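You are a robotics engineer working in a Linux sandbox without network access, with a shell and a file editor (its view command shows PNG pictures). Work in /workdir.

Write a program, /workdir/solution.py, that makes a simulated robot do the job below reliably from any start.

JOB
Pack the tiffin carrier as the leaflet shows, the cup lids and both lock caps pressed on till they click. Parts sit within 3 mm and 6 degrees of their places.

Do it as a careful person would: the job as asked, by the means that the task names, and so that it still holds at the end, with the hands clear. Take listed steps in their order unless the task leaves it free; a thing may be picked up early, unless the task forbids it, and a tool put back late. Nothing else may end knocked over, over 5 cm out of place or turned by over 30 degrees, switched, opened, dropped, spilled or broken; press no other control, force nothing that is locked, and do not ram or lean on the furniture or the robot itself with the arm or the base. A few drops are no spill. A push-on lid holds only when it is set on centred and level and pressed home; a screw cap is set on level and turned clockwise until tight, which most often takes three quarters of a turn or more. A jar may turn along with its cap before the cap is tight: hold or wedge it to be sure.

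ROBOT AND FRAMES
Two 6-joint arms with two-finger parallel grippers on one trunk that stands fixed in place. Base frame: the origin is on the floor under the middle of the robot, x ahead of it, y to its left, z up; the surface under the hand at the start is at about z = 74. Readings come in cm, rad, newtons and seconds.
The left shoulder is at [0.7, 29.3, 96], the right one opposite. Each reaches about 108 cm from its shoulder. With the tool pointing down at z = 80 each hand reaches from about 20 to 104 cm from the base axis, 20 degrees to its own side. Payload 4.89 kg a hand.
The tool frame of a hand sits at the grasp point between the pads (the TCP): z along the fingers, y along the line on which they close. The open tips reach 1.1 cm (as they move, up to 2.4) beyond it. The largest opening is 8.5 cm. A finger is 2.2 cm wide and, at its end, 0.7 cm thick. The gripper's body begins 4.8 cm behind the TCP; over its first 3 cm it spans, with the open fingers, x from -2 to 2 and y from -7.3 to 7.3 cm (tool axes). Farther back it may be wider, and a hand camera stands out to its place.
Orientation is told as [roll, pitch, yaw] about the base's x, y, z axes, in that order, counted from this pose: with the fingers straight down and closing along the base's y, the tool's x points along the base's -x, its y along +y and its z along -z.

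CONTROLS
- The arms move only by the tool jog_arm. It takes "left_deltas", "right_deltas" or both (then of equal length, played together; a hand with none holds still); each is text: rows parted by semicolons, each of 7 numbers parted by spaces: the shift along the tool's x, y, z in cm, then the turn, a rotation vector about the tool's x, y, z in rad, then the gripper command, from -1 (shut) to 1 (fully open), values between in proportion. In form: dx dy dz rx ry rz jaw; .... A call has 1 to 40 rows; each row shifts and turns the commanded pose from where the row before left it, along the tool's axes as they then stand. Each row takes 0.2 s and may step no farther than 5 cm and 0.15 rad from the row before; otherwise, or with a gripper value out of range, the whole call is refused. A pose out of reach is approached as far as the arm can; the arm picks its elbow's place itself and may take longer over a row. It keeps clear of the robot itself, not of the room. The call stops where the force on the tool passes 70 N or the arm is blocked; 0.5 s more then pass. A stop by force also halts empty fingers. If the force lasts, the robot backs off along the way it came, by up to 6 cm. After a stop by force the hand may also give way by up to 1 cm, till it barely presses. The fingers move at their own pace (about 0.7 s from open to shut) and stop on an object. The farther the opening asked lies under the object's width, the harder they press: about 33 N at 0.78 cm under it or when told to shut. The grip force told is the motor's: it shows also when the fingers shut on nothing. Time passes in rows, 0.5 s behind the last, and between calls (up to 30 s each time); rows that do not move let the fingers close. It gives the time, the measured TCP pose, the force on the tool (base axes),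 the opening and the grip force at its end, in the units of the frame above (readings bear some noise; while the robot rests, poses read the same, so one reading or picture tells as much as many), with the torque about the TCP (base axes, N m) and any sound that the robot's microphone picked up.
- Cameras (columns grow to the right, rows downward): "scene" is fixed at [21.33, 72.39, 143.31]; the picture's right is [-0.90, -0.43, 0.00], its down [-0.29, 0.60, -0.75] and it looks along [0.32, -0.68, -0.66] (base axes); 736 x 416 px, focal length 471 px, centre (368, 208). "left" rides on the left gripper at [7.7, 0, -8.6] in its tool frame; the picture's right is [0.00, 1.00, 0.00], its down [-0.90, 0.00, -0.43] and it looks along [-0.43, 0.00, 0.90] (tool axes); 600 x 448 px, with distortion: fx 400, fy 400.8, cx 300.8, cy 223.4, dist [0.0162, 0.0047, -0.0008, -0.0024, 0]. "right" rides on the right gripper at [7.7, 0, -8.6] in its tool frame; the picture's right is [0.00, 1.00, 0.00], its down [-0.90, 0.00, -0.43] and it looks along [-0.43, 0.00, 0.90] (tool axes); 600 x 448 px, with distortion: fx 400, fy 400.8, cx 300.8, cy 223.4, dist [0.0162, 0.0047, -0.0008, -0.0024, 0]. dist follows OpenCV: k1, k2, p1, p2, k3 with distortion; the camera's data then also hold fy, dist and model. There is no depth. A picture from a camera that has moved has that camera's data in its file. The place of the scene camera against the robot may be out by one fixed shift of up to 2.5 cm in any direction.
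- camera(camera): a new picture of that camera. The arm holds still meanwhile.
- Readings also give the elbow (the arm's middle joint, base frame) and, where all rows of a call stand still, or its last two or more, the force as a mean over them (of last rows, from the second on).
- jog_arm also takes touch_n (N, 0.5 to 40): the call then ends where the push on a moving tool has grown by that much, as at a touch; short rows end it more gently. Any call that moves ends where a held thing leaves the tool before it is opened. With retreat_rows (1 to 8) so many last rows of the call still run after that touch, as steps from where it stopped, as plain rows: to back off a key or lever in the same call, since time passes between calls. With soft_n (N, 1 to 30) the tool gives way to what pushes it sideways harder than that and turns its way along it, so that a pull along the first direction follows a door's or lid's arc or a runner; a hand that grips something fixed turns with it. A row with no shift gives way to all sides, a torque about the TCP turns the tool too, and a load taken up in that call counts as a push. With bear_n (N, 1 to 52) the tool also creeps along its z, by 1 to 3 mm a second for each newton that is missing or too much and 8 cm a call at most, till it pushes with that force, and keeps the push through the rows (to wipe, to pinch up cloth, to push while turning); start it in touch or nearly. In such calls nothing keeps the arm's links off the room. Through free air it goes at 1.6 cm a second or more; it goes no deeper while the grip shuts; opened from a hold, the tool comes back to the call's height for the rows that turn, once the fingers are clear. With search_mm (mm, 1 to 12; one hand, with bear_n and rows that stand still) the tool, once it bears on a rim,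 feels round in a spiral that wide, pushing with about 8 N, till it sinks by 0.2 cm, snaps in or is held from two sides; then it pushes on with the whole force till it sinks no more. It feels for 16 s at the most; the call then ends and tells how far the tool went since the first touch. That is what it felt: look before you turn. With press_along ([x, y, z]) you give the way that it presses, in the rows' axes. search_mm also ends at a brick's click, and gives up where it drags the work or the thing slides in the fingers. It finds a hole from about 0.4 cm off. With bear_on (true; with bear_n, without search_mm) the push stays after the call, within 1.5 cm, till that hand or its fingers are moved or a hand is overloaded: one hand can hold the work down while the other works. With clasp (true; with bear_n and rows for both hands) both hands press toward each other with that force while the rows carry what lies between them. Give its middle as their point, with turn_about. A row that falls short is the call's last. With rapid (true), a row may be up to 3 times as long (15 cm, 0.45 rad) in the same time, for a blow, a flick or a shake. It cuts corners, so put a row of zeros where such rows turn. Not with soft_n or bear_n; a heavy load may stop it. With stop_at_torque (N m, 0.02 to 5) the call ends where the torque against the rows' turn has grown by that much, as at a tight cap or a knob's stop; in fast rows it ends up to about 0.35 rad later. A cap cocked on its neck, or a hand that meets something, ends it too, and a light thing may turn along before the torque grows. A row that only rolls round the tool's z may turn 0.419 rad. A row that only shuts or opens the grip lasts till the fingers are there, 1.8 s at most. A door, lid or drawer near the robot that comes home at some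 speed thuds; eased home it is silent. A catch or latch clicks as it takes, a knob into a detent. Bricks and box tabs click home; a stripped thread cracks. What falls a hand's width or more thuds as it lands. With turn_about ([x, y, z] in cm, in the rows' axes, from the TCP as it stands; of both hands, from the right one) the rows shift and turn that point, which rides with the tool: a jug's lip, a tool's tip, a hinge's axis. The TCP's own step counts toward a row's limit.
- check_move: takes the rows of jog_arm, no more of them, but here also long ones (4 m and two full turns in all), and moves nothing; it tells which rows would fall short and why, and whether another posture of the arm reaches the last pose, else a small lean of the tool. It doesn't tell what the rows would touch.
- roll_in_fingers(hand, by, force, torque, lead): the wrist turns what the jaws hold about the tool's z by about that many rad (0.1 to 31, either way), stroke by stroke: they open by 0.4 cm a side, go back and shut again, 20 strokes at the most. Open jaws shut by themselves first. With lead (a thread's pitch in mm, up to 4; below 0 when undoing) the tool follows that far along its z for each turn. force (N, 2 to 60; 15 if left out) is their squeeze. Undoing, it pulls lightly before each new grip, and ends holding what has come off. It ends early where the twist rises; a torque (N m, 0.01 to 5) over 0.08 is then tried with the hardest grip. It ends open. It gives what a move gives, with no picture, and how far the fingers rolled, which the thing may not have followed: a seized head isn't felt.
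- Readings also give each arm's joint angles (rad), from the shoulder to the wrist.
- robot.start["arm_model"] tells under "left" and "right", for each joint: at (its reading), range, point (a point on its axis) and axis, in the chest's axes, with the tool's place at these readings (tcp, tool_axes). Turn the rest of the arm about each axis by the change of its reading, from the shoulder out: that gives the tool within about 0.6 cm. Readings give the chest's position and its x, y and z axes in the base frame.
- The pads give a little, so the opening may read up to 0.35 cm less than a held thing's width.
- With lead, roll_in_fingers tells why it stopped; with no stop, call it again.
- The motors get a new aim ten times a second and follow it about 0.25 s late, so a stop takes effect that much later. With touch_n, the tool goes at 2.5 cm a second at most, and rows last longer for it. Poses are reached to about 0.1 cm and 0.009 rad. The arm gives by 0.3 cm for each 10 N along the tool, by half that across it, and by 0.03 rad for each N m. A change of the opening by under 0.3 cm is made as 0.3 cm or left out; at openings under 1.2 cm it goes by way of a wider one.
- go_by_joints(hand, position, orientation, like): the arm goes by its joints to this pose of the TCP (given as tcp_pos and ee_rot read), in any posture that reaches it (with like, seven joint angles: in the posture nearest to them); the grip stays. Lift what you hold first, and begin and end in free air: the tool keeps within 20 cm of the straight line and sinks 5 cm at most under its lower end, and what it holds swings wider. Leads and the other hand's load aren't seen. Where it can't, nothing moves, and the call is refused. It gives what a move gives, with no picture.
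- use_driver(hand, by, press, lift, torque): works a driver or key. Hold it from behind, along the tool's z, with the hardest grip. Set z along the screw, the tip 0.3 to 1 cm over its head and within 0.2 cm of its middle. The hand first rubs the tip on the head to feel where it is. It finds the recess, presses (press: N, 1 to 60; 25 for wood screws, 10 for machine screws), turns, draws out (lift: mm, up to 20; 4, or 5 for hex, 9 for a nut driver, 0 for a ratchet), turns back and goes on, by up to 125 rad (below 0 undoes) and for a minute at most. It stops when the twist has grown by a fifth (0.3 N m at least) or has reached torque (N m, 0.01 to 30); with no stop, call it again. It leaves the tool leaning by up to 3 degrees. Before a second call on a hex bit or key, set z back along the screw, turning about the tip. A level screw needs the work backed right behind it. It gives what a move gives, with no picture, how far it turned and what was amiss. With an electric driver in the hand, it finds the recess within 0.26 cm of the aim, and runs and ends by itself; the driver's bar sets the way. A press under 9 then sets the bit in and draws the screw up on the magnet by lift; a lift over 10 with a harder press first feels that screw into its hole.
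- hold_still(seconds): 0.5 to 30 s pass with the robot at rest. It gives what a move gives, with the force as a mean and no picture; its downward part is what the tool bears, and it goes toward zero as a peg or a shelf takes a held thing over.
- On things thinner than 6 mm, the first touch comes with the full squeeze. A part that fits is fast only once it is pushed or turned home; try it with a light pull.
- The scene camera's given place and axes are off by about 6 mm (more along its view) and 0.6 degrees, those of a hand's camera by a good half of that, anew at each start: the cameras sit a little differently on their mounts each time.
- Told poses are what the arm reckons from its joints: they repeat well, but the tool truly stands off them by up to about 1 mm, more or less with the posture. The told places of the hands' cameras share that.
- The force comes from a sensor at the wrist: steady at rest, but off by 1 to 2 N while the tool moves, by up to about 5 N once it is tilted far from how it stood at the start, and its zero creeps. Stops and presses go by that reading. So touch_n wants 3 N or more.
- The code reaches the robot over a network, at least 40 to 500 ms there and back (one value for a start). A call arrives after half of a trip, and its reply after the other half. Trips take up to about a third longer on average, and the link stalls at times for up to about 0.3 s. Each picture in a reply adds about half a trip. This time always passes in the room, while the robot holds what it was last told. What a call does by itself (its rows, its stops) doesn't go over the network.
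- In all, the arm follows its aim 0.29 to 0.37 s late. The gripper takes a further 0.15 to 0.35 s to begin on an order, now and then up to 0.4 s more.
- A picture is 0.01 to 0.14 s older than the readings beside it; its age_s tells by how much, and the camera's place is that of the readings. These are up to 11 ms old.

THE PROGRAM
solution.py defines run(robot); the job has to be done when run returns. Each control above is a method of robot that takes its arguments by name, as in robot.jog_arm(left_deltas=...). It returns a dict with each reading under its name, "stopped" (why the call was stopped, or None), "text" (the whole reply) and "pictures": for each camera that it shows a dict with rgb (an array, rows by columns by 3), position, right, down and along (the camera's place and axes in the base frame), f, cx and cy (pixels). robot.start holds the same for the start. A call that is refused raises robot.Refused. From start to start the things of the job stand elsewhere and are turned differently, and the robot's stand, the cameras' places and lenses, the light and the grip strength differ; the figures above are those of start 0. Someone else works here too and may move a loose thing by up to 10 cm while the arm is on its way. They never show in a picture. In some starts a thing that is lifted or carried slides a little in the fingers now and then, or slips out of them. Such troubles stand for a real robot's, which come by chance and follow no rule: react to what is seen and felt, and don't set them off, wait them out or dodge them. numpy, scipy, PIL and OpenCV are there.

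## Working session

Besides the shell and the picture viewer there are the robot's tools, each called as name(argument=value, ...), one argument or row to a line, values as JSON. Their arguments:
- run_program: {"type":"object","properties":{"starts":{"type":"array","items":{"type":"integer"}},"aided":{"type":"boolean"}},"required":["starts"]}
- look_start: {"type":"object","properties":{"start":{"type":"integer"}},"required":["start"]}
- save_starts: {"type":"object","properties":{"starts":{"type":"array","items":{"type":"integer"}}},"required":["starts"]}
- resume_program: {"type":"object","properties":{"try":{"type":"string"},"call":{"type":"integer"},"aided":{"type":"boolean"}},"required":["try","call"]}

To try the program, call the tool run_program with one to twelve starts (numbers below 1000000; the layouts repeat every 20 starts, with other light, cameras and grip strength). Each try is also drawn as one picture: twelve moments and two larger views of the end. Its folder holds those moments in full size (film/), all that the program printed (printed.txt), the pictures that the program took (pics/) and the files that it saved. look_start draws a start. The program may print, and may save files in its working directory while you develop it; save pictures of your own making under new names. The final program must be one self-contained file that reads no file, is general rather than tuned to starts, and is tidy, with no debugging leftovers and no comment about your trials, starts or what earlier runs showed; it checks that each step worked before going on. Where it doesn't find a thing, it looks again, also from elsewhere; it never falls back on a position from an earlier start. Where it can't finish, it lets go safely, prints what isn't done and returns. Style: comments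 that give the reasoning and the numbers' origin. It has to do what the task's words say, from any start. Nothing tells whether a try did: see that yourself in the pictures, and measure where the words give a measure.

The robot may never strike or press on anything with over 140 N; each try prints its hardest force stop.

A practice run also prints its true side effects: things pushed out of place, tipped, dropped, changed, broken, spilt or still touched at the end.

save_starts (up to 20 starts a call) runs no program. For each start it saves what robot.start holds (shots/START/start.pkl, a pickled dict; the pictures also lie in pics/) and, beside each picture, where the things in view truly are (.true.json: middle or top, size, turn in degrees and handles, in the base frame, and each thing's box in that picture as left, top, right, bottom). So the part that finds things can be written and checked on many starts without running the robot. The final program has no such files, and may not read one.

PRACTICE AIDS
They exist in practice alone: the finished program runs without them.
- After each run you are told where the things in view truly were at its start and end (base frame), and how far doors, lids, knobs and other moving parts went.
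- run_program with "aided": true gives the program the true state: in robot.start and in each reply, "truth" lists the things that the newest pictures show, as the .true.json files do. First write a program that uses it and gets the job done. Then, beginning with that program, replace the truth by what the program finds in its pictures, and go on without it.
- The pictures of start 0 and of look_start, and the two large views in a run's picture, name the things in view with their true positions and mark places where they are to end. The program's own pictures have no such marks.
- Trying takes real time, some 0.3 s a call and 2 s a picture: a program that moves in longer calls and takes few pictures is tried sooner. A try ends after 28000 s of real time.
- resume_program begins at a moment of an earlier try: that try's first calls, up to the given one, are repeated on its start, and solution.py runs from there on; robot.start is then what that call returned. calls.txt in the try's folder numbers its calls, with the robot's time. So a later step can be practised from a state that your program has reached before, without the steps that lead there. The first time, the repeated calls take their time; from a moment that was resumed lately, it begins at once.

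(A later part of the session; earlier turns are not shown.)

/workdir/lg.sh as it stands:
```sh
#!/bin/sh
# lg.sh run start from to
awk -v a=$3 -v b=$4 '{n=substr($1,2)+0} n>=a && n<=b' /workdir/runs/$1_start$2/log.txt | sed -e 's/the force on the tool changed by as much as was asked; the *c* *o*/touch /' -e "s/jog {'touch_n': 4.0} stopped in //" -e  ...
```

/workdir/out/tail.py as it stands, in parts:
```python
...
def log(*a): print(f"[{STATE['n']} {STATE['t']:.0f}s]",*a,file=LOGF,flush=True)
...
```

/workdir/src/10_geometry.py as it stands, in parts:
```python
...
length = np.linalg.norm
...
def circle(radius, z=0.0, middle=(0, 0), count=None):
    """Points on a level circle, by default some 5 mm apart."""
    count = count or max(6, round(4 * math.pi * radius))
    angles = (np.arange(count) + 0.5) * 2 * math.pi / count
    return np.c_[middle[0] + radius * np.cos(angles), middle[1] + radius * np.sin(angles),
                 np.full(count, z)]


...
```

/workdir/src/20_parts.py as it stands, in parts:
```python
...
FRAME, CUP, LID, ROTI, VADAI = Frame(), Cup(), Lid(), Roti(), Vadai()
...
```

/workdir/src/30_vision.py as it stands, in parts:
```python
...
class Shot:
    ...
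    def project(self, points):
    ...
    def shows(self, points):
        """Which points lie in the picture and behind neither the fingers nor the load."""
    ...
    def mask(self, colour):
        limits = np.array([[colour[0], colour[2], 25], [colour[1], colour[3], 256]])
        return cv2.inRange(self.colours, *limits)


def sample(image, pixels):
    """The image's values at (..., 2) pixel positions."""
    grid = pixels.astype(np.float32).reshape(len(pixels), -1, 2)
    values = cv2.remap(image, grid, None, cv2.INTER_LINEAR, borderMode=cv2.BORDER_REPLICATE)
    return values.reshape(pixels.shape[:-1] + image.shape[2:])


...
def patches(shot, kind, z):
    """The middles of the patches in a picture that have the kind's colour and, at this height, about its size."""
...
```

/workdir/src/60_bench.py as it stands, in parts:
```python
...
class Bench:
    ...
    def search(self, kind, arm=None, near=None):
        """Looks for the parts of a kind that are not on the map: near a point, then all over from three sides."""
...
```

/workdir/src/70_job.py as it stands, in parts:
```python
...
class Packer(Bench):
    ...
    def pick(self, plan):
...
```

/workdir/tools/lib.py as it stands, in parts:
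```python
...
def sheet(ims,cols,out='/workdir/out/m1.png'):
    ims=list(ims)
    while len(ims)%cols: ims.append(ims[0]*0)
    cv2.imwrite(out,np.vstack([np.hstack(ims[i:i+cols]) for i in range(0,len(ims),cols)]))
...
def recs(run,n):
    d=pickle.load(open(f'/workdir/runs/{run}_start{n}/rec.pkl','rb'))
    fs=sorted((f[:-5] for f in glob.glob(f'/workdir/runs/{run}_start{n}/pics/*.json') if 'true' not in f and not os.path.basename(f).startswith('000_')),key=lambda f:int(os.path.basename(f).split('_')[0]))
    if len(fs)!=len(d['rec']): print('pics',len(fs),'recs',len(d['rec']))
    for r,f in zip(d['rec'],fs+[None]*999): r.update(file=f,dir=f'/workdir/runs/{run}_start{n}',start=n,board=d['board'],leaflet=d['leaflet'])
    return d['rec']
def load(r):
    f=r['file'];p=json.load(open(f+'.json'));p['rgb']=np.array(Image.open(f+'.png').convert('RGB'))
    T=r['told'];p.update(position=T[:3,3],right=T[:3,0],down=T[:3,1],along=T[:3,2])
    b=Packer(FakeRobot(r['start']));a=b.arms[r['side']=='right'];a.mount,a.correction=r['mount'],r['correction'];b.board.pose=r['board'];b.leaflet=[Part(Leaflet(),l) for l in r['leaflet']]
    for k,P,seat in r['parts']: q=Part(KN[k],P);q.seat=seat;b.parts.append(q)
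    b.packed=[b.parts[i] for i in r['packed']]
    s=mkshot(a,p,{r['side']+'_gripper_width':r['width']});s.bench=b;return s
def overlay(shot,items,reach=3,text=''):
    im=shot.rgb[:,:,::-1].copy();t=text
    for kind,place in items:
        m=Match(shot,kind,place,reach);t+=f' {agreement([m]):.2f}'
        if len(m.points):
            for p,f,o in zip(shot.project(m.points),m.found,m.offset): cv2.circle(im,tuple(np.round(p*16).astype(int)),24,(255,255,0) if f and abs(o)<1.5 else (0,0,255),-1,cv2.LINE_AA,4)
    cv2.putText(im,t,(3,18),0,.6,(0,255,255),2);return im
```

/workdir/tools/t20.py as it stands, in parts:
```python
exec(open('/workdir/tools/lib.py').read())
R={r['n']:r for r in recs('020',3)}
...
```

View /workdir/out/m1.png

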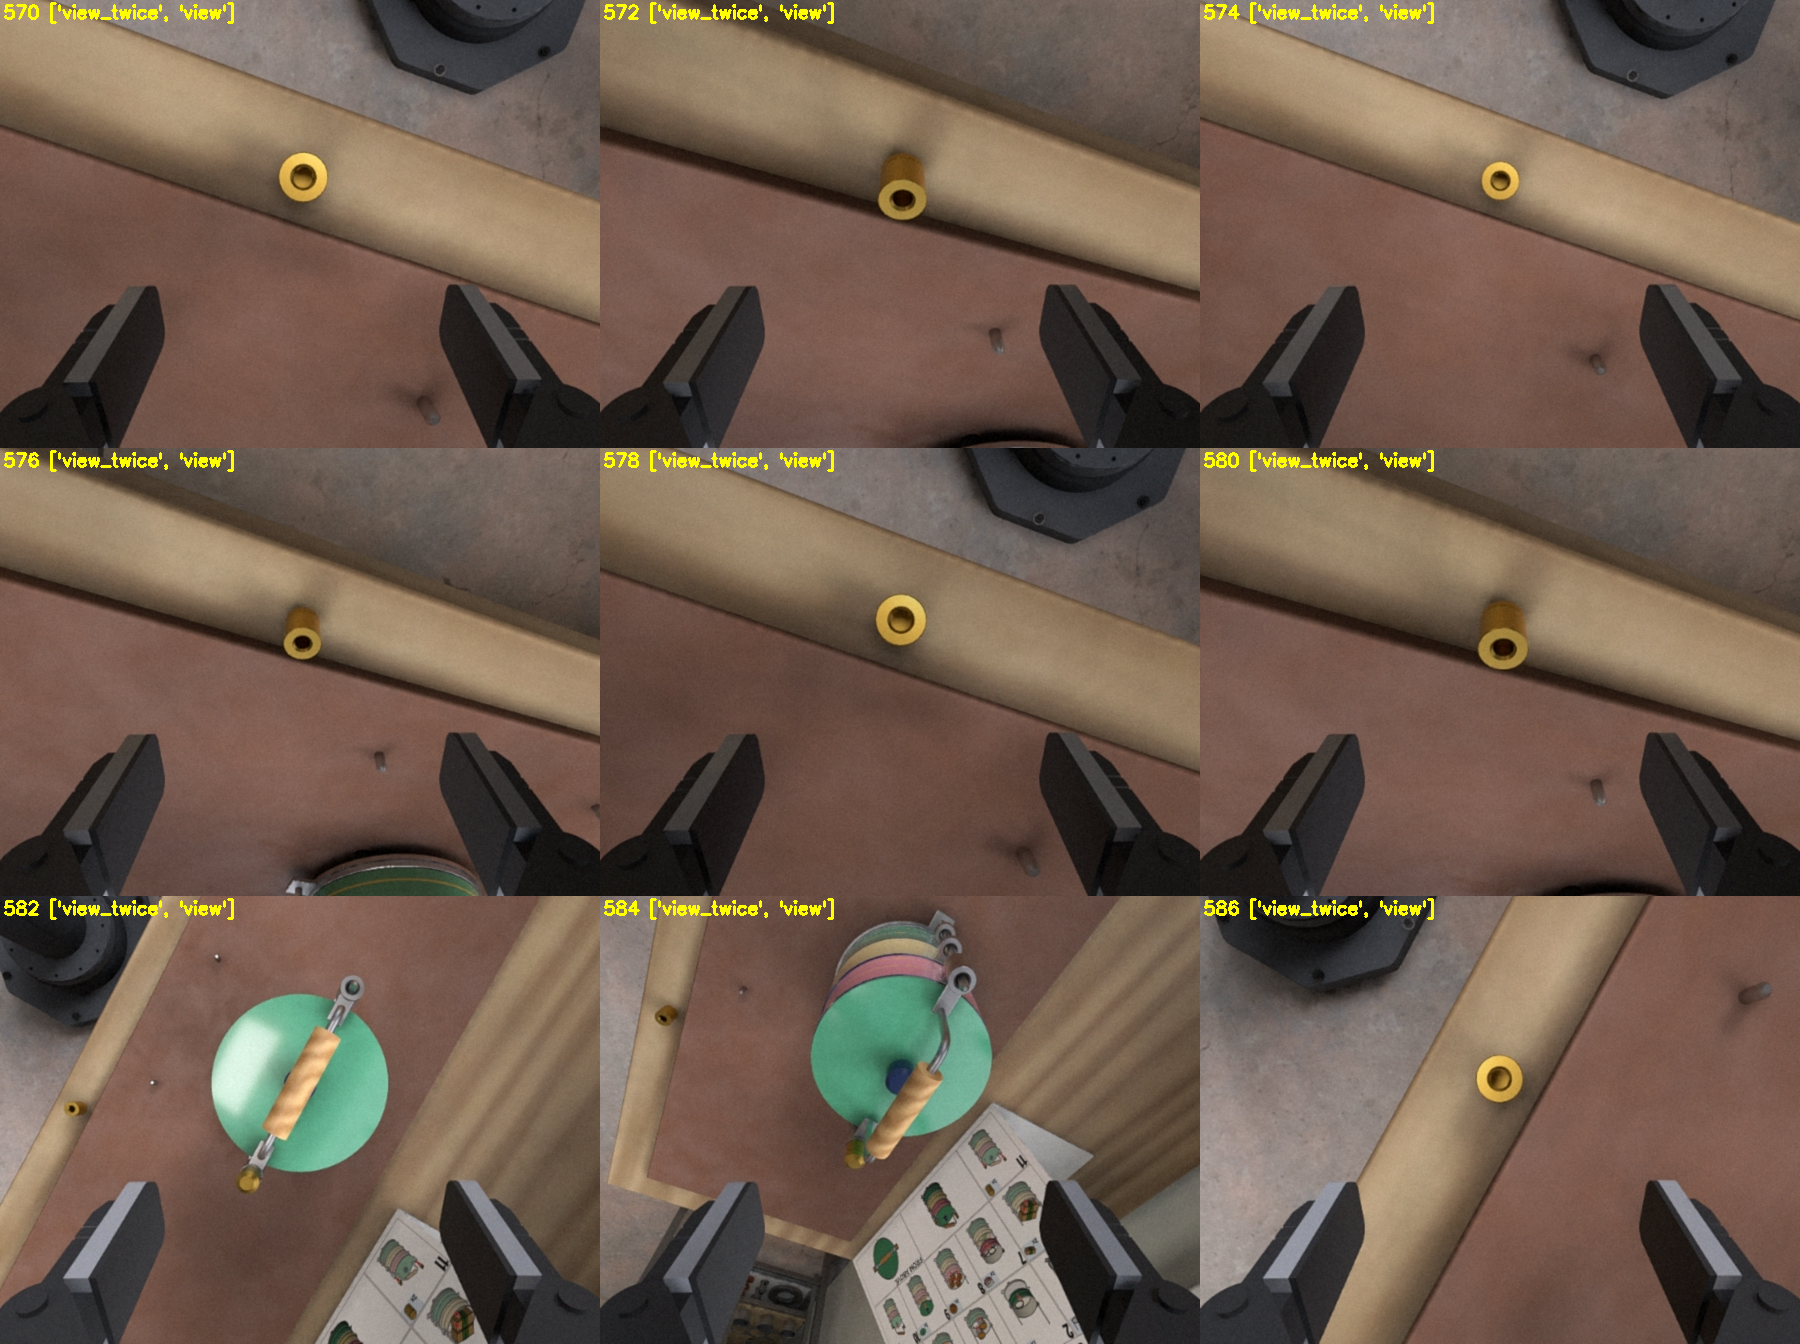

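```bash
cd /workdir && python - <<'E'
exec(open('/workdir/tools/lib.py').read())
R=recs('024',18)
ims=[]
for r in R[:6]:
    s=load(r);im=s.rgb[:,:,::-1].copy()
    for t in r['truth']:
        if 'lid' in t['name']:
            P=np.array(t['centre'])+(0,0,.8);px=s.project(P+circle(1.5));c=sample(s.colours,px);print(r['n'],t['centre'],np.median(c,0),s.shows(P[None]))
    m=s.mask(LID.colour);im[m>0]=(im[m>0]*.5+(127,0,0)).astype(np.uint8)
    print('  patches',[p for p in patches(s,LID,76.1)])
    ims.append(im)
sheet(ims,3)
E
```

```text
3 [58.3, 50.0, 75.8] [  0.31   0.16 145.96] [False]
3 [58.3, 41.0, 75.8] [  0.31   0.16 146.08] [False]
  patches [array([ 52.82, -25.46,  76.1 ]), array([52.99, -9.76, 76.1 ]), array([ 63.79, -29.62,  76.1 ])]
5 [58.3, 50.0, 75.8] [  0.19   0.46 198.07] [ True]
5 [58.3, 41.0, 75.8] [  0.2    0.44 198.28] [ True]
  patches [array([53.23,  5.19, 76.1 ])]
7 [58.3, 50.0, 75.8] [  0.15   0.39 206.48] [ True]
7 [58.3, 41.0, 75.8] [  0.14   0.38 208.72] [ True]
  patches []
9 [58.3, 50.0, 75.8] [  0.26   0.09 104.69] [False]
9 [58.3, 41.0, 75.8] [  0.27   0.11 122.28] [False]
  patches []
11 [58.3, 50.0, 75.8] [  0.27   0.1  111.52] [False]
11 [58.3, 41.0, 75.8] [ 0.3   0.09 91.95] [False]
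  patches []
13 [58.3, 50.0, 75.8] [  0.29   0.16 158.66] [False]
13 [58.3, 41.0, 75.8] [  0.29   0.16 158.66] [False]
  patches []
```

View /workdir/out/m1.png

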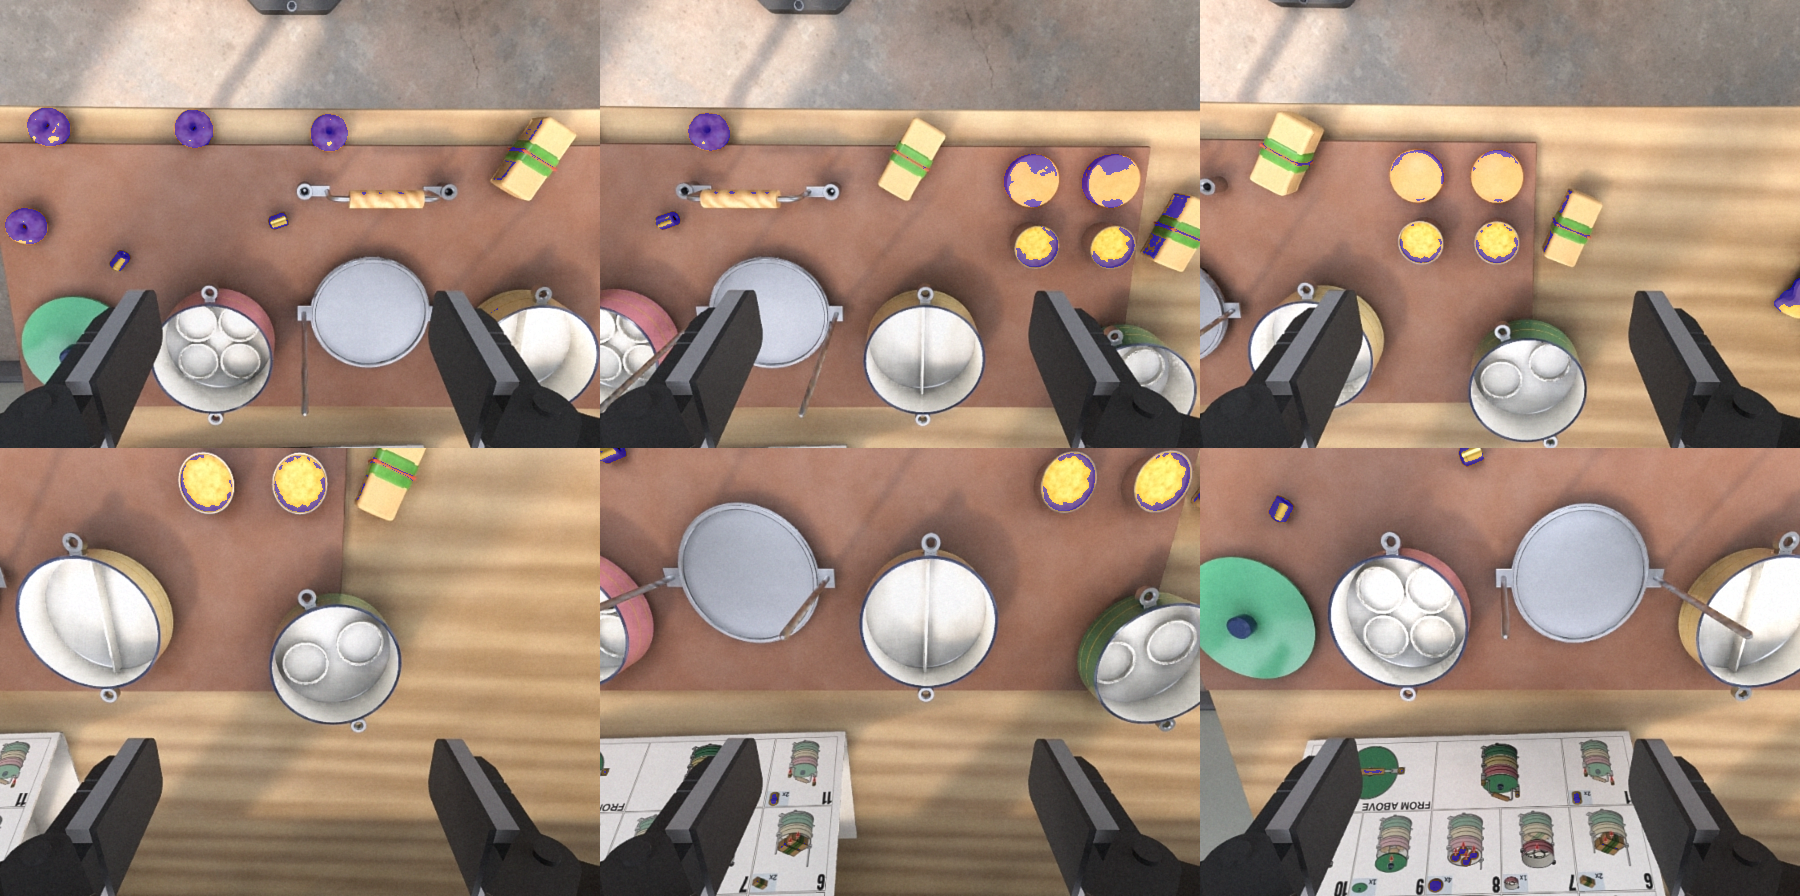

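```bash
cd /workdir && cat > tools/t22.py <<'E'
exec(open('/workdir/tools/lib.py').read())
seen={}
for d in sorted(glob.glob('/workdir/runs/02[04]_start*'))+sorted(glob.glob('/workdir/runs/019_start*')):
    n=int(d.split('start')[1])
    if n%20 in seen or not os.path.exists(d+'/rec.pkl'): continue
    R=pickle.load(open(d+'/rec.pkl','rb'))['rec'];L=[];out=[]
    for r in R:
        for t in r['truth']:
            c=np.array(t['centre'])
            if 'cap' in t['name'] and c[2]<77 and not any(length(c-x)<3 for x in L): L.append(c);out.append(f"cap z{c[2]:.1f} t{t['tilt']}")
            elif r['n']<28 and t['tilt']>8 and 'cap' not in t['name'] and not any(length(c-x)<1 for x in L): L.append(c);out.append(f"{t['name'].split()[-1]} t{t['tilt']}")
    seen[n%20]=out
for n in sorted(seen): print(n,seen[n])
E
python tools/t22.py
```

```text
0 ['tier t9', 'fritter t27']
1 ['lid t14']
2 ['tier t9']
3 ['cap z75.8 t90']
4 ['fritter t33', 'fritter t31', 'lid t16']
5 ['cup t25', 'parcel t18', 'cap z75.8 t90']
6 ['fritter t28']
7 ['fritter t24', 'lid t13', 'cap z75.0 t180']
8 ['fritter t24', 'fritter t19', 'lid t12']
9 ['parcel t17', 'fritter t43', 'lid t17']
10 ['fritter t28']
11 ['lid t15']
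12 ['fritter t33']
13 ['parcel t18', 'fritter t42', 'lid t11']
14 ['fritter t23']
15 ['fritter t31']
16 ['fritter t12', 'fritter t41', 'fritter t19', 'lid t17']
17 []
18 ['fritter t19', 'fritter t17', 'fritter t25']
19 ['cup t19', 'parcel t9', 'fritter t31', 'cap z75.8 t90', 'cap z74.8 t88', 'lid t15', 'cap z75.8 t87']
```

```bash
cd /workdir && for s in 7 15 33 40; do echo "== $s"; grep -n -B9 "! attempt the vadai does not sit" runs/024_start$s/log.txt | sed -e 's/the force on the tool changed by as much as was asked; the *c* *o*/touch /' -e 's/  */ /g' | cut -d- -f2- | cut -c1-175 | grep -v "holds\|carrier sc"; done; python tools/t14.py 024 vadai 3 11 7 12 14 15 25 29 33 39 40 | tail -15
```

```text
== 7
[377 954s] hold [-0.02 -0. 0.08][ 0. -0. 0.] sc 0.85 was err[ 0.11 -0.05 0.18] tilt 0/0 now err[ 0.11 -0.06 0.1 ] tilt 0/0
[377 954s] picked w 4.15 gf 0.3
[379 959s] hold [-0.02 -0.02 0.03][ 0. -0. -0.] sc 0.87 was err[0.09 0.04 0.11] tilt 0/0 now err[0.11 0.04 0.08] tilt 0/0
[381 961s] hold [-0.02 0.01 0.02][ 0. -0. 0.] sc 0.81 was err[ 0.1 -0. 0.05] tilt 0/0 now err[0.1 0.01 0.03] tilt 0/0
[390 982s] measure vadai [72.51 -6.73 87.44] sc 0.85 tilt 9 err[ 0.11 -0.03 0.14] tilt 9/0
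[390 982s] sits False [-0.15 0.04 0.04]
154:[390 982s] ! attempt the vadai does not sit right
-
[424 1048s] hold [0.04 0. 0.05][ 0. 0. -0.] sc 0.67 was err[0.12 0. 0.1 ] tilt 26/24 now err[0.12 0.01 0.04] tilt 26/24
[424 1048s] picked w 4.15 gf 0.2
[426 1054s] hold [-0. -0.01 0.01][ 0. 0. -0.] sc 0.73 was err[0.13 0.05 0.02] tilt 0/7 now err[0.14 0.05 0.01] tilt 0/7
[428 1056s] hold [ 0. -0.01 0.02][ 0. 0. -0.] sc 0.74 was err[0.14 0.07 0.01] tilt 0/7 now err[ 0.15 0.07 -0.02] tilt 0/7
[437 1077s] measure vadai [77.59 -1.45 87.3 ] sc 0.81 tilt 20 err[-0.01 -0.05 0. ] tilt 20/0
[437 1077s] sits False [-0.21 0.08 -0.12]
176:[437 1077s] ! attempt the vadai does not sit right
== 15
[418 1052s] hold [ 0.01 -0.02 0.06][ 0. -0. 0.] sc 0.84 was err[ 0.1 0.07 -0.04] tilt 0/0 now err[ 0.1 0.04 -0.1 ] tilt 0/0
[418 1052s] picked w 4.07 gf 1.1
[420 1059s] hold [-0.01 -0.01 0.01][-0. 0. 0.] sc 0.90 was err[ 0.12 0.09 -0.09] tilt 0/0 now err[ 0.14 0.08 -0.1 ] tilt 0/0
[422 1061s] hold [-0.01 0. 0.01][-0. 0. 0.] sc 0.90 was err[ 0.07 0.1 -0.16] tilt 0/0 now err[ 0.08 0.1 -0.17] tilt 0/0
[431 1083s] measure vadai [82.11 -1.8 87.11] sc 0.82 tilt 21 err[ 0.11 0.1 -0.19] tilt 21/0
[431 1083s] sits False [ 0. -0.06 -0.17]
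165:[431 1083s] ! attempt the vadai does not sit right
== 33
[440 1120s] hold [0.02 0.03 0.05][-0. -0. 0.] sc 0.85 was err[ 0.13 0.04 -0.02] tilt 44/41 now err[ 0.13 0.07 -0.08] tilt 44/41
[440 1120s] picked w 4.12 gf 0.6
[443 1131s] hold [-0.03 0.01 0.16][-0. 0. 0.] sc 0.84 was err[ 0.06 -0.09 -0.14] tilt 0/3 now err[ 0.06 -0.09 -0.31] tilt 0/3
[445 1133s] hold [0. 0. 0.][0. 0. 0.] sc 0.88 was err[ 0.01 -0.02 -0.22] tilt 0/3 now err[ 0.02 -0.02 -0.22] tilt 0/3
[455 1162s] measure vadai [82.34 8.36 87.08] sc 0.87 tilt 20 err[ 0.04 -0.04 -0.22] tilt 20/0
[455 1162s] sits False [ 0.17 -0.18 -0.22]
192:[455 1162s] ! attempt the vadai does not sit right
== 40
[348 861s] hold [0.02 0.01 0.11][ 0. 0. -0.] sc 0.69 was err[-0.1 0.02 0.14] tilt 0/0 now err[-0.09 0.03 0.02] tilt 0/0
[348 861s] picked w 4.15 gf 1.4
[350 868s] hold [ 0. -0. 0.04][-0. 0. 0.] sc 0.80 was err[-0.12 0.05 -0.02] tilt 0/1 now err[-0.11 0.04 -0.06] tilt 0/1
[352 869s] hold [-0.01 0. 0.01][ 0. -0. -0.] sc 0.81 was err[-0.03 0.06 -0.05] tilt 0/0 now err[-0.03 0.06 -0.06] tilt 0/0
[361 890s] measure vadai [ 71.72 -12.11 87.34] sc 0.77 tilt 21 err[-0.18 0.09 0.04] tilt 21/0
[361 890s] sits False [ 0.02 0.1 -0.02]
144:[361 890s] ! attempt the vadai does not sit right
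29 369 lean 12 final err tool xy -0.01 -0.06 |0.07| moved since hover +0.07 +0.07 outward +1.0 +0.0 tilt 0 0
29 413 lean -12 final err tool xy -0.06 -0.01 |0.06| moved since hover +0.00 +0.00 outward -1.0 +0.0 tilt 0 0
29 453 lean 12 final err tool xy +0.13 -0.07 |0.14| moved since hover +0.14 -0.14 outward +1.0 -0.0 tilt 2 0
33 365 lean -12 final err tool xy -0.06 -0.07 |0.09| moved since hover +0.00 -0.14 outward -1.0 -0.0 tilt 1 0
33 404 lean 12 final err tool xy +0.20 -0.07 |0.21| moved since hover +0.21 +0.07 outward +1.0 +0.0 tilt 1 0
33 445 lean 12 final err tool xy +0.27 +0.00 |0.27| moved since hover +0.14 +0.00 outward +1.0 +0.0 tilt 3 0
33 503 lean 12 final err tool xy +0.13 -0.14 |0.19| moved since hover +0.21 -0.07 outward +1.0 +0.0 tilt 0 0
39 338 lean -12 final err tool xy -0.13 -0.14 |0.19| moved since hover -0.07 -0.07 outward -1.0 +0.0 tilt 0 0
39 377 lean 12 final err tool xy +0.06 +0.07 |0.09| moved since hover +0.00 +0.00 outward +1.0 +0.0 tilt 0 0
39 427 lean -12 final err tool xy -0.06 -0.07 |0.09| moved since hover -0.14 -0.14 outward -1.0 -0.0 tilt 0 0
39 466 lean 12 final err tool xy +0.20 -0.07 |0.21| moved since hover +0.21 -0.07 outward +1.0 +0.0 tilt 1 0
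40 352 lean -12 final err tool xy +0.01 +0.00 |0.01| moved since hover +0.00 +0.00 outward -1.0 -0.0 tilt 0 0
40 404 lean 12 final err tool xy +0.06 -0.21 |0.22| moved since hover +0.00 -0.28 outward +1.0 +0.0 tilt 0 0
40 444 lean -12 final err tool xy -0.20 -0.21 |0.29| moved since hover -0.21 -0.21 outward -1.0 -0.0 tilt 0 0
40 493 lean 24 final err tool xy -0.01 +0.00 |0.01| moved since hover -0.07 -0.07 outward +1.0 -0.0 tilt 6 0
```

```bash
cd /workdir && grep -n "ATTEMPT lock" runs/024_start11/log.txt | head -3; ./lg.sh 024 11 540 800 160 | grep -v "carrier sc\|find_carrier\|! carry\|! pick" | head -90
```

```text
202:[526 1338s] ATTEMPT lock cap [-7.15  0.   18.65]
212:[541 1398s] ATTEMPT lock cap [-7.15  0.   18.65]
222:[556 1458s] ATTEMPT lock cap [-7.15  0.   18.65]
[541 1398s] ! attempt the fingers met something on their way to the lock cap
[541 1398s] ATTEMPT lock cap [-7.15 0. 18.65]
[546 1419s] measure lock cap [48.08 -14.06 74.95] sc 0.92 tilt 0 
[548 1422s] measure lock cap [48.08 -14.06 74.95] sc 0.92 tilt 0 
[548 1422s] plan_relay
[548 1422s] carry right cost 11.1 g5.1 pick 5.3/2.19 put 0.7/3.49 lean 0,0 to [54.57 -1.51 75.]
[553 1453s] row 18 (right: touch tcp [47.76, -14.42, 77.26] F [-0.6, -1.1, 1.3] w 2.2
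[553 1453s] left 0.46
[556 1458s] ! attempt the fingers met something on their way to the lock cap
[556 1458s] ATTEMPT lock cap [-7.15 0. 18.65]
[560 1468s] measure lock cap [48.09 -14.07 74.96] sc 0.91 tilt 0 
[562 1472s] measure lock cap [48.09 -14.07 74.96] sc 0.91 tilt 0 
[562 1472s] plan_relay
[562 1472s] carry left cost 11.4 g5.1 pick 5.6/2.19 put 0.7/3.49 lean 0,0 to [54.57 -1.51 75.]
[568 1514s] row 19 (left: touch tcp [47.85, -14.45, 77.38] F [-1.5, -0.2, 0.0] w 2.2
[568 1514s] left 0.44
[571 1519s] ! attempt the fingers met something on their way to the lock cap
[571 1519s] ATTEMPT lock cap [-7.15 0. 18.65]
[576 1539s] measure lock cap [48.1 -14.05 74.93] sc 0.93 tilt 0 
[578 1543s] measure lock cap [48.1 -14.05 74.93] sc 0.93 tilt 0 
[578 1543s] plan_relay
[578 1543s] carry right cost 11.9 g6.4 pick 4.9/3.00 put 0.5/3.90 lean 0,0 to [54.57 -1.51 75.]
[583 1571s] row 17 (right: touch tcp [47.56, -13.35, 77.32] F [-0.9, -0.8, 1.2] w 2.99
[583 1571s] left 0.52
[586 1576s] ! attempt the fingers met something on their way to the lock cap
[586 1576s] ATTEMPT lock cap [-7.15 0. 18.65]
[590 1587s] measure lock cap [48.11 -14.07 74.89] sc 0.95 tilt 0 
[592 1592s] measure lock cap [48.11 -14.07 74.89] sc 0.95 tilt 0 
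[592 1592s] plan_relay
[592 1592s] carry left cost 12.4 g5.1 pick 6.2/2.19 put 1.1/3.49 lean 0,0 to [54.57 -1.51 75.]
[598 1642s] row 17 (left: touch tcp [47.85, -14.52, 77.38] F [-1.5, -0.6, -0.2] w 2.2
[598 1642s] left 0.53
[601 1647s] ! attempt the fingers met something on their way to the lock cap
[601 1647s] ATTEMPT lock cap [-7.15 0. 18.65]
[606 1667s] measure lock cap [48.11 -14.07 74.89] sc 0.93 tilt 0 
[608 1671s] measure lock cap [48.11 -14.07 74.89] sc 0.93 tilt 0 
[608 1671s] plan_relay
[608 1671s] carry right cost 12.8 g9.9 pick 2.2/3.49 put 0.7/3.49 lean 0,0 to [54.57 -1.51 75.]
[615 1698s] picked w 1.68 gf 20.5
[615 1698s] put_down
[616 1705s] jog {} stopped in row 29 (right: the held thing left the tool; the commanded pose is now th tcp [54.73, -2.87, 82.69] F [-0.9, -0.8, 1.0] w 0.99
[616 1705s] ! put_down the lock cap slipped out of the fingers
[623 1725s] measure lock cap None
[627 1738s] measure lock cap None
[627 1738s] search lock cap
[631 1747s] ! attempt the lock cap was not where it was expected
[631 1747s] ATTEMPT lock cap [-7.15 0. 18.65]
[635 1766s] measure lock cap [62.26 -19.09 76.18] sc 0.79 tilt 0 
[637 1769s] measure lock cap [62.24 -19.18 75.9] sc 0.93 tilt 0 
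[637 1769s] ATTEMPT lock cap [-7.15 0. 18.65]
[645 1801s] measure lock cap [62.24 -19.19 75.88] sc 0.94 tilt 0 
[647 1804s] measure lock cap [62.24 -19.19 75.88] sc 0.94 tilt 0 
[647 1804s] carry right cost 3.8 g0.0 pick 2.8/3.49 put 1.0/3.49 lean 45,45 to [70. -11.53 93.95]
[654 1829s] jog {} stopped in row 6 (right: the held thing left the tool; the commanded pose is now the tcp [62.24, -19.98, 81.0] F [0.2, -0.8, 0.3] w 1.19
[661 1848s] measure lock cap [62.03 -18.91 75.82] sc 0.96 tilt 12 
[663 1852s] measure lock cap [62.03 -18.91 75.83] sc 0.96 tilt 9 
[663 1852s] ! attempt the lock cap slipped out of the fingers
[663 1852s] ATTEMPT lock cap [-7.15 0. 18.65]
[667 1872s] measure lock cap [61.99 -18.94 75.85] sc 0.92 tilt 0 
[669 1875s] measure lock cap [61.99 -18.94 75.85] sc 0.92 tilt 0 
[669 1875s] ATTEMPT lock cap [-7.15 0. 18.65]
[677 1907s] measure lock cap [62.02 -18.94 75.84] sc 0.89 tilt 0 
[679 1910s] measure lock cap [62.02 -18.94 75.83] sc 0.89 tilt 0 
[679 1910s] carry right cost 5.0 g1.0 pick 3.2/3.49 put 0.8/3.49 lean 57,33 to [70.01 -11.54 93.95]
[687 1937s] picked w 1.68 gf 19.3
[690 1950s] hold [0.03 0.04 0.05][-0.1 -0. -0.1] sc 0.92 was now 
[692 1956s] row 18 (right: touch tcp [68.75, -13.47, 95.69] F [-1.0, 0.1, 1.3] w 1.68
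[692 1956s] left 0.49
[693 1960s] jog {'bear_n': 6} None tcp [68.8, -13.55, 94.87] F [-5.1, 2.8, 6.4] w 1.68
[701 1975s] measure lock cap [69.5 -12.27 93.82] sc 0.89 tilt 90 
[701 1975s] sits True [0.07 0. 0.12]
[701 1975s] press
[705 1988s] row 10 (right: touch tcp [69.53, -12.22, 97.15] F [-0.1, -0.8, 2.0] w 0.0
[705 1988s] left 0.55
[706 1990s] jog {'bear_n': 14} None tcp [69.52, -12.17, 97.12] F [-2.9, -2.1, 15.0] w 0.0
[707 1992s] jog {'bear_n': 24} None tcp [69.52, -12.12, 97.11] F [-4.0, -5.0, 23.0] w 0.0
[708 1994s] jog {'bear_n': 34} None snap tcp [69.49, -12.11, 97.0] F [-5.5, -6.6, 33.2] w 0.0
[711 1999s] ATTEMPT lock cap [8.85 0. 18.65]
[716 2024s] measure lock cap [56.99 1.43 75.92] sc 0.87 tilt 0 
[718 2028s] measure lock cap [56.99 1.43 75.91] sc 0.87 tilt 0 
[718 2028s] plan_relay
[718 2028s] carry left cost 5.1 g4.0 pick 0.6/3.90 put 0.5/3.90 lean 0,0 to [54.57 -1.51 75.]
[725 2063s] picked w 2.12 gf 23.4
[725 2063s] put_down
[726 2066s] jog {} stopped in row 9 (left: the held thing left the tool; the commanded pose is now the thud tcp [56.77, 1.06, 89.91] F [-0.5, -0.8, -0.4] w 1.59
[726 2066s] ! put_down the lock cap slipped out of the fingers
[733 2088s] measure lock cap None
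[737 2103s] measure lock cap None
[737 2103s] search lock cap
[741 2111s] ! attempt the lock cap was not where it was expected
```

```bash
cd /workdir && cat > /tmp/a.py <<'E'
exec(open('/workdir/tools/lib.py').read())
R=recs('024',11);ims=[]
for r in R:
    if r['n'] in (544,546,551,581,596,613):
        s=load(r);b=s.bench
        im=overlay(s,[],text=str(r['n']))
        for p in s.project(b.board.shell):
            if abs(p).max()<2000: cv2.circle(im,tuple(np.round(p).astype(int)),1,(0,255,0),-1)
        ims.append(im)
print([r['n'] for r in R if 540<r['n']<616])
sheet(ims,3)
E
python /tmp/a.py; ./lg.sh 024 11 741 800 160 | grep -v "carrier sc\|find_carrier\|! carry\|! pick"
```

```text
[544, 546, 548, 551, 558, 560, 562, 566, 574, 576, 578, 581, 588, 590, 592, 596, 604, 606, 608, 611]
[741 2111s] ! attempt the lock cap was not where it was expected
[741 2111s] ATTEMPT lock cap [8.85 0. 18.65]
[746 2130s] measure lock cap [46.79 -1.09 74.95] sc 0.90 tilt 0 
[748 2135s] measure lock cap [46.79 -1.09 74.95] sc 0.90 tilt 0 
[748 2135s] ATTEMPT lock cap [8.85 0. 18.65]
[756 2161s] measure lock cap [46.8 -1.11 74.95] sc 0.91 tilt 0 
[758 2164s] measure lock cap [46.8 -1.11 74.95] sc 0.91 tilt 0 
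[758 2164s] carry right cost 4.4 g0.0 pick 3.1/2.59 put 1.3/3.49 lean 45,45 to [70.55 3.09 93.93]
[765 2184s] picked w 1.68 gf 18.8
[768 2196s] hold [-0.08 0.06 -0.07][-0.2 -0. -0.2] sc 0.87 was now 
[770 2202s] row 15 (right: touch tcp [68.8, 5.04, 95.83] F [-1.8, -0.8, 2.2] w 1.68
[770 2202s] left 0.97
[773 2206s] hold [-0. 0. -0.][-0. -0. -0.] sc 0.87 was now 
[775 2212s] row 16 (right: touch tcp [68.65, 5.19, 95.51] F [-3.9, 0.7, 1.5] w 1.68
[775 2212s] left 0.64
[776 2216s] jog {'bear_n': 6} None tcp [68.66, 5.11, 94.64] F [-5.9, 1.5, 5.0] w 1.68
[784 2231s] measure lock cap [69.87 3.87 93.85] sc 0.93 tilt 90 
[784 2231s] sits True [0.17 0.09 0.18]
[784 2231s] press
[788 2244s] row 12 (right: touch tcp [69.95, 3.92, 97.13] F [-0.4, -0.3, 1.4] w 0.0
[788 2244s] left 0.49
[789 2247s] jog {'bear_n': 14} None tcp [69.98, 3.85, 97.1] F [-1.2, 0.4, 13.6] w 0.0
[790 2249s] jog {'bear_n': 24} None tcp [70.0, 3.84, 97.08] F [-2.8, 0.5, 24.2] w 0.0
[791 2251s] jog {'bear_n': 34} None snap tcp [69.94, 3.86, 97.0] F [-4.1, 2.9, 33.5] w 0.0
[795 2262s] real 3081
```

View /workdir/out/m1.png

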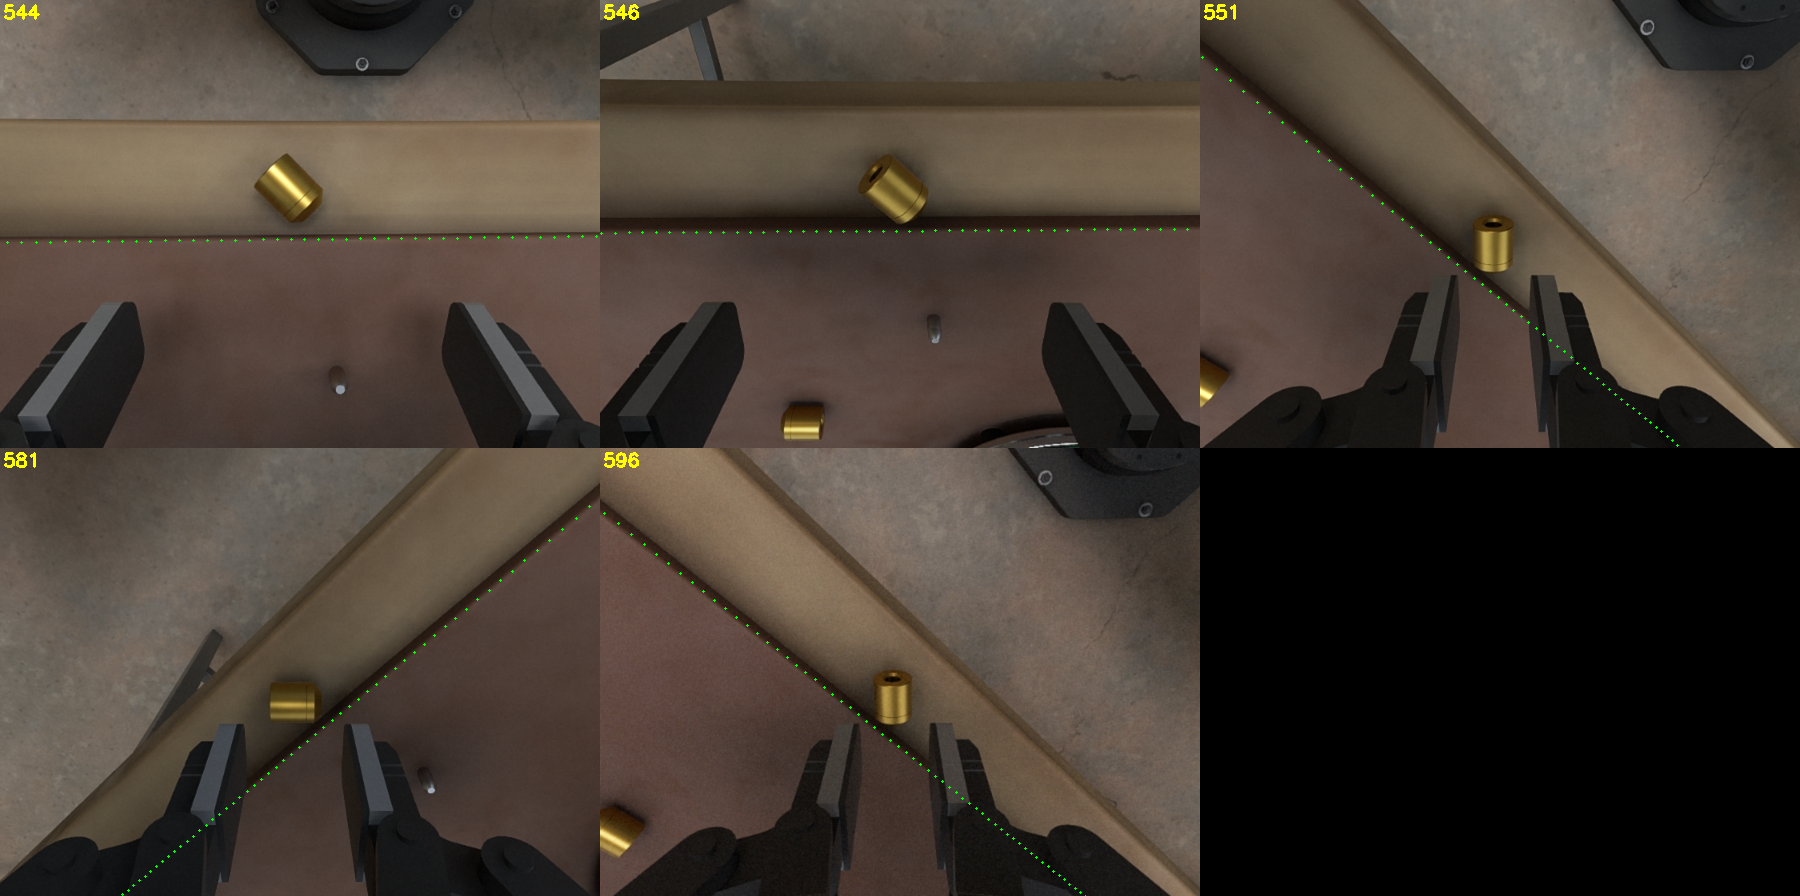

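```bash
cd /workdir && python - <<'E'
import glob,re,collections
picks=collections.Counter()
for f in sorted(glob.glob('runs/0*_start*/log.txt')):
    run=f.split('/')[1]
    if run[:3] not in('018','019','020','024'): continue
    kind=None;carry=None;pick=None
    for l in open(f):
        if 'ATTEMPT' in l: kind=re.search(r'ATTEMPT ([a-z ]+) \[',l).group(1)
        if ' carry ' in l and 'cost' in l: carry=re.search(r'g[\d.]+',l[l.index('cost'):]).group(0)+' '+re.search(r'lean \S+',l).group(0);picks[kind]+=1;pick=''
        if 'picked' in l: pick=l.strip()
        if 'left the tool' in l and not 'w 0.0' in l or '! check_hold' in l: print(run,kind,carry,'|',pick[-22:],'|',re.sub(r'\s+',' ',l)[:45],re.sub(r'.*tcp','',l).strip()[:60] if 'tcp' in l else l.strip()[-30:])
print(picks)
E
```

```text
019_start11 cup lid g0.0 lean 0,0 |   picked w 5.8 gf 20.2 | [139 376s] jog {} stopped in row 14 (left han [57.0, 30.3, 99.64] F [-0.5, -0.1, -1.1] w 5.31
019_start9 dhal cup g0.0 lean 0,0 |  | [89 221s] jog {} stopped in row 9 (left hand) [65.57, 49.94, 83.5] F [-0.2, 0.3, -1.0] w 4.61
019_start9 vadai g1.0 lean 12,12 |  | [432 982s] jog {} stopped in row 3 (left hand [60.52, -27.38, 77.84] F [0.2, 0.0, 0.3] w 4.03
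020_start11 vadai g1.0 lean 12,12 |  | [375 964s] jog {} stopped in row 3 (right han [62.89, -37.25, 77.91] F [0.5, -0.7, 1.2] w 4.03
020_start12 vadai g1.0 lean 22,12 |   picked w 4.12 gf 0.1 | [461 1224s] ! check_hold the vadai is not in  he vadai is not in the fingers
020_start4 vadai g1.0 lean 12,12 |  | [390 1007s] jog {} stopped in row 3 (right ha [60.14, -20.91, 77.95] F [-0.1, -0.6, 0.1] w 4.03
020_start7 dhal cup g0.0 lean 0,0 |  picked w 4.87 gf 18.1 | [90 241s] jog {} stopped in row 6 (left hand) [65.33, 35.5, 95.46] F [-1.0, 0.1, -0.4] w 4.61
024_start11 lock cap g9.9 lean 0,0 |  picked w 1.68 gf 20.5 | [616 1705s] jog {} stopped in row 29 (right h [54.73, -2.87, 82.69] F [-0.9, -0.8, 1.0] w 0.99
024_start11 lock cap g0.0 lean 45,45 |  | [654 1829s] jog {} stopped in row 6 (right ha [62.24, -19.98, 81.0] F [0.2, -0.8, 0.3] w 1.19
024_start11 lock cap g4.0 lean 0,0 |  picked w 2.12 gf 23.4 | [726 2066s] jog {} stopped in row 9 (left han [56.77, 1.06, 89.91] F [-0.5, -0.8, -0.4] w 1.59
024_start14 vadai g1.0 lean 35,12 |  | [333 862s] ! check_hold the vadai is not in t he vadai is not in the fingers
024_start14 lock cap g1.9 lean 22,68 |  picked w 1.68 gf 17.1 | [632 1599s] jog {} stopped in row 7 (left han [61.68, 0.78, 97.38] F [-0.5, 1.2, -0.5] w 1.23
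024_start15 vadai g1.0 lean 12,12 |  | [412 1044s] jog {} stopped in row 3 (right ha [72.7, -36.45, 77.78] F [0.1, 1.2, -0.5] w 4.05
024_start15 vadai g1.0 lean 21,12 |  | [473 1154s] ! check_hold the vadai is not in  he vadai is not in the fingers
024_start39 cup lid g0.0 lean 0,0 |  picked w 5.75 gf 18.5 | [170 482s] jog {} stopped in row 2 (left hand [68.02, 10.44, 82.69] F [0.0, -0.3, 0.8] w 2.0
024_start40 dhal cup g0.0 lean 0,0 |  | [115 289s] jog {} stopped in row 10 (left han [60.52, 21.39, 83.56] F [0.1, 0.5, -0.7] w 4.51
024_start40 lock cap g0.0 lean 45,45 |  | [597 1415s] jog {} stopped in row 8 (right ha [60.39, -53.37, 82.41] F [0.5, 0.0, -0.1] w 1.2
024_start40 lock cap g2.1 lean 20,20 |  picked w 1.68 gf 16.3 | [628 1480s] jog {} stopped in row 7 (right ha [61.04, -50.44, 94.82] F [0.3, 0.0, 0.0] w 1.2
024_start7 lock cap g2.1 lean 20,20 |  picked w 1.68 gf 16.3 | [829 2017s] jog {} stopped in row 21 (left ha [54.79, -18.61, 104.43] F [-0.2, 0.5, -0.3] w 1.13
Counter({'vadai': 129, 'lock cap': 91, 'dhal cup': 85, 'cup lid': 67, 'roti parcel': 63, 'cover': 62, 'green tier': 42, 'cream tier': 32, 'pink tier': 31, 'handle': 28})
```

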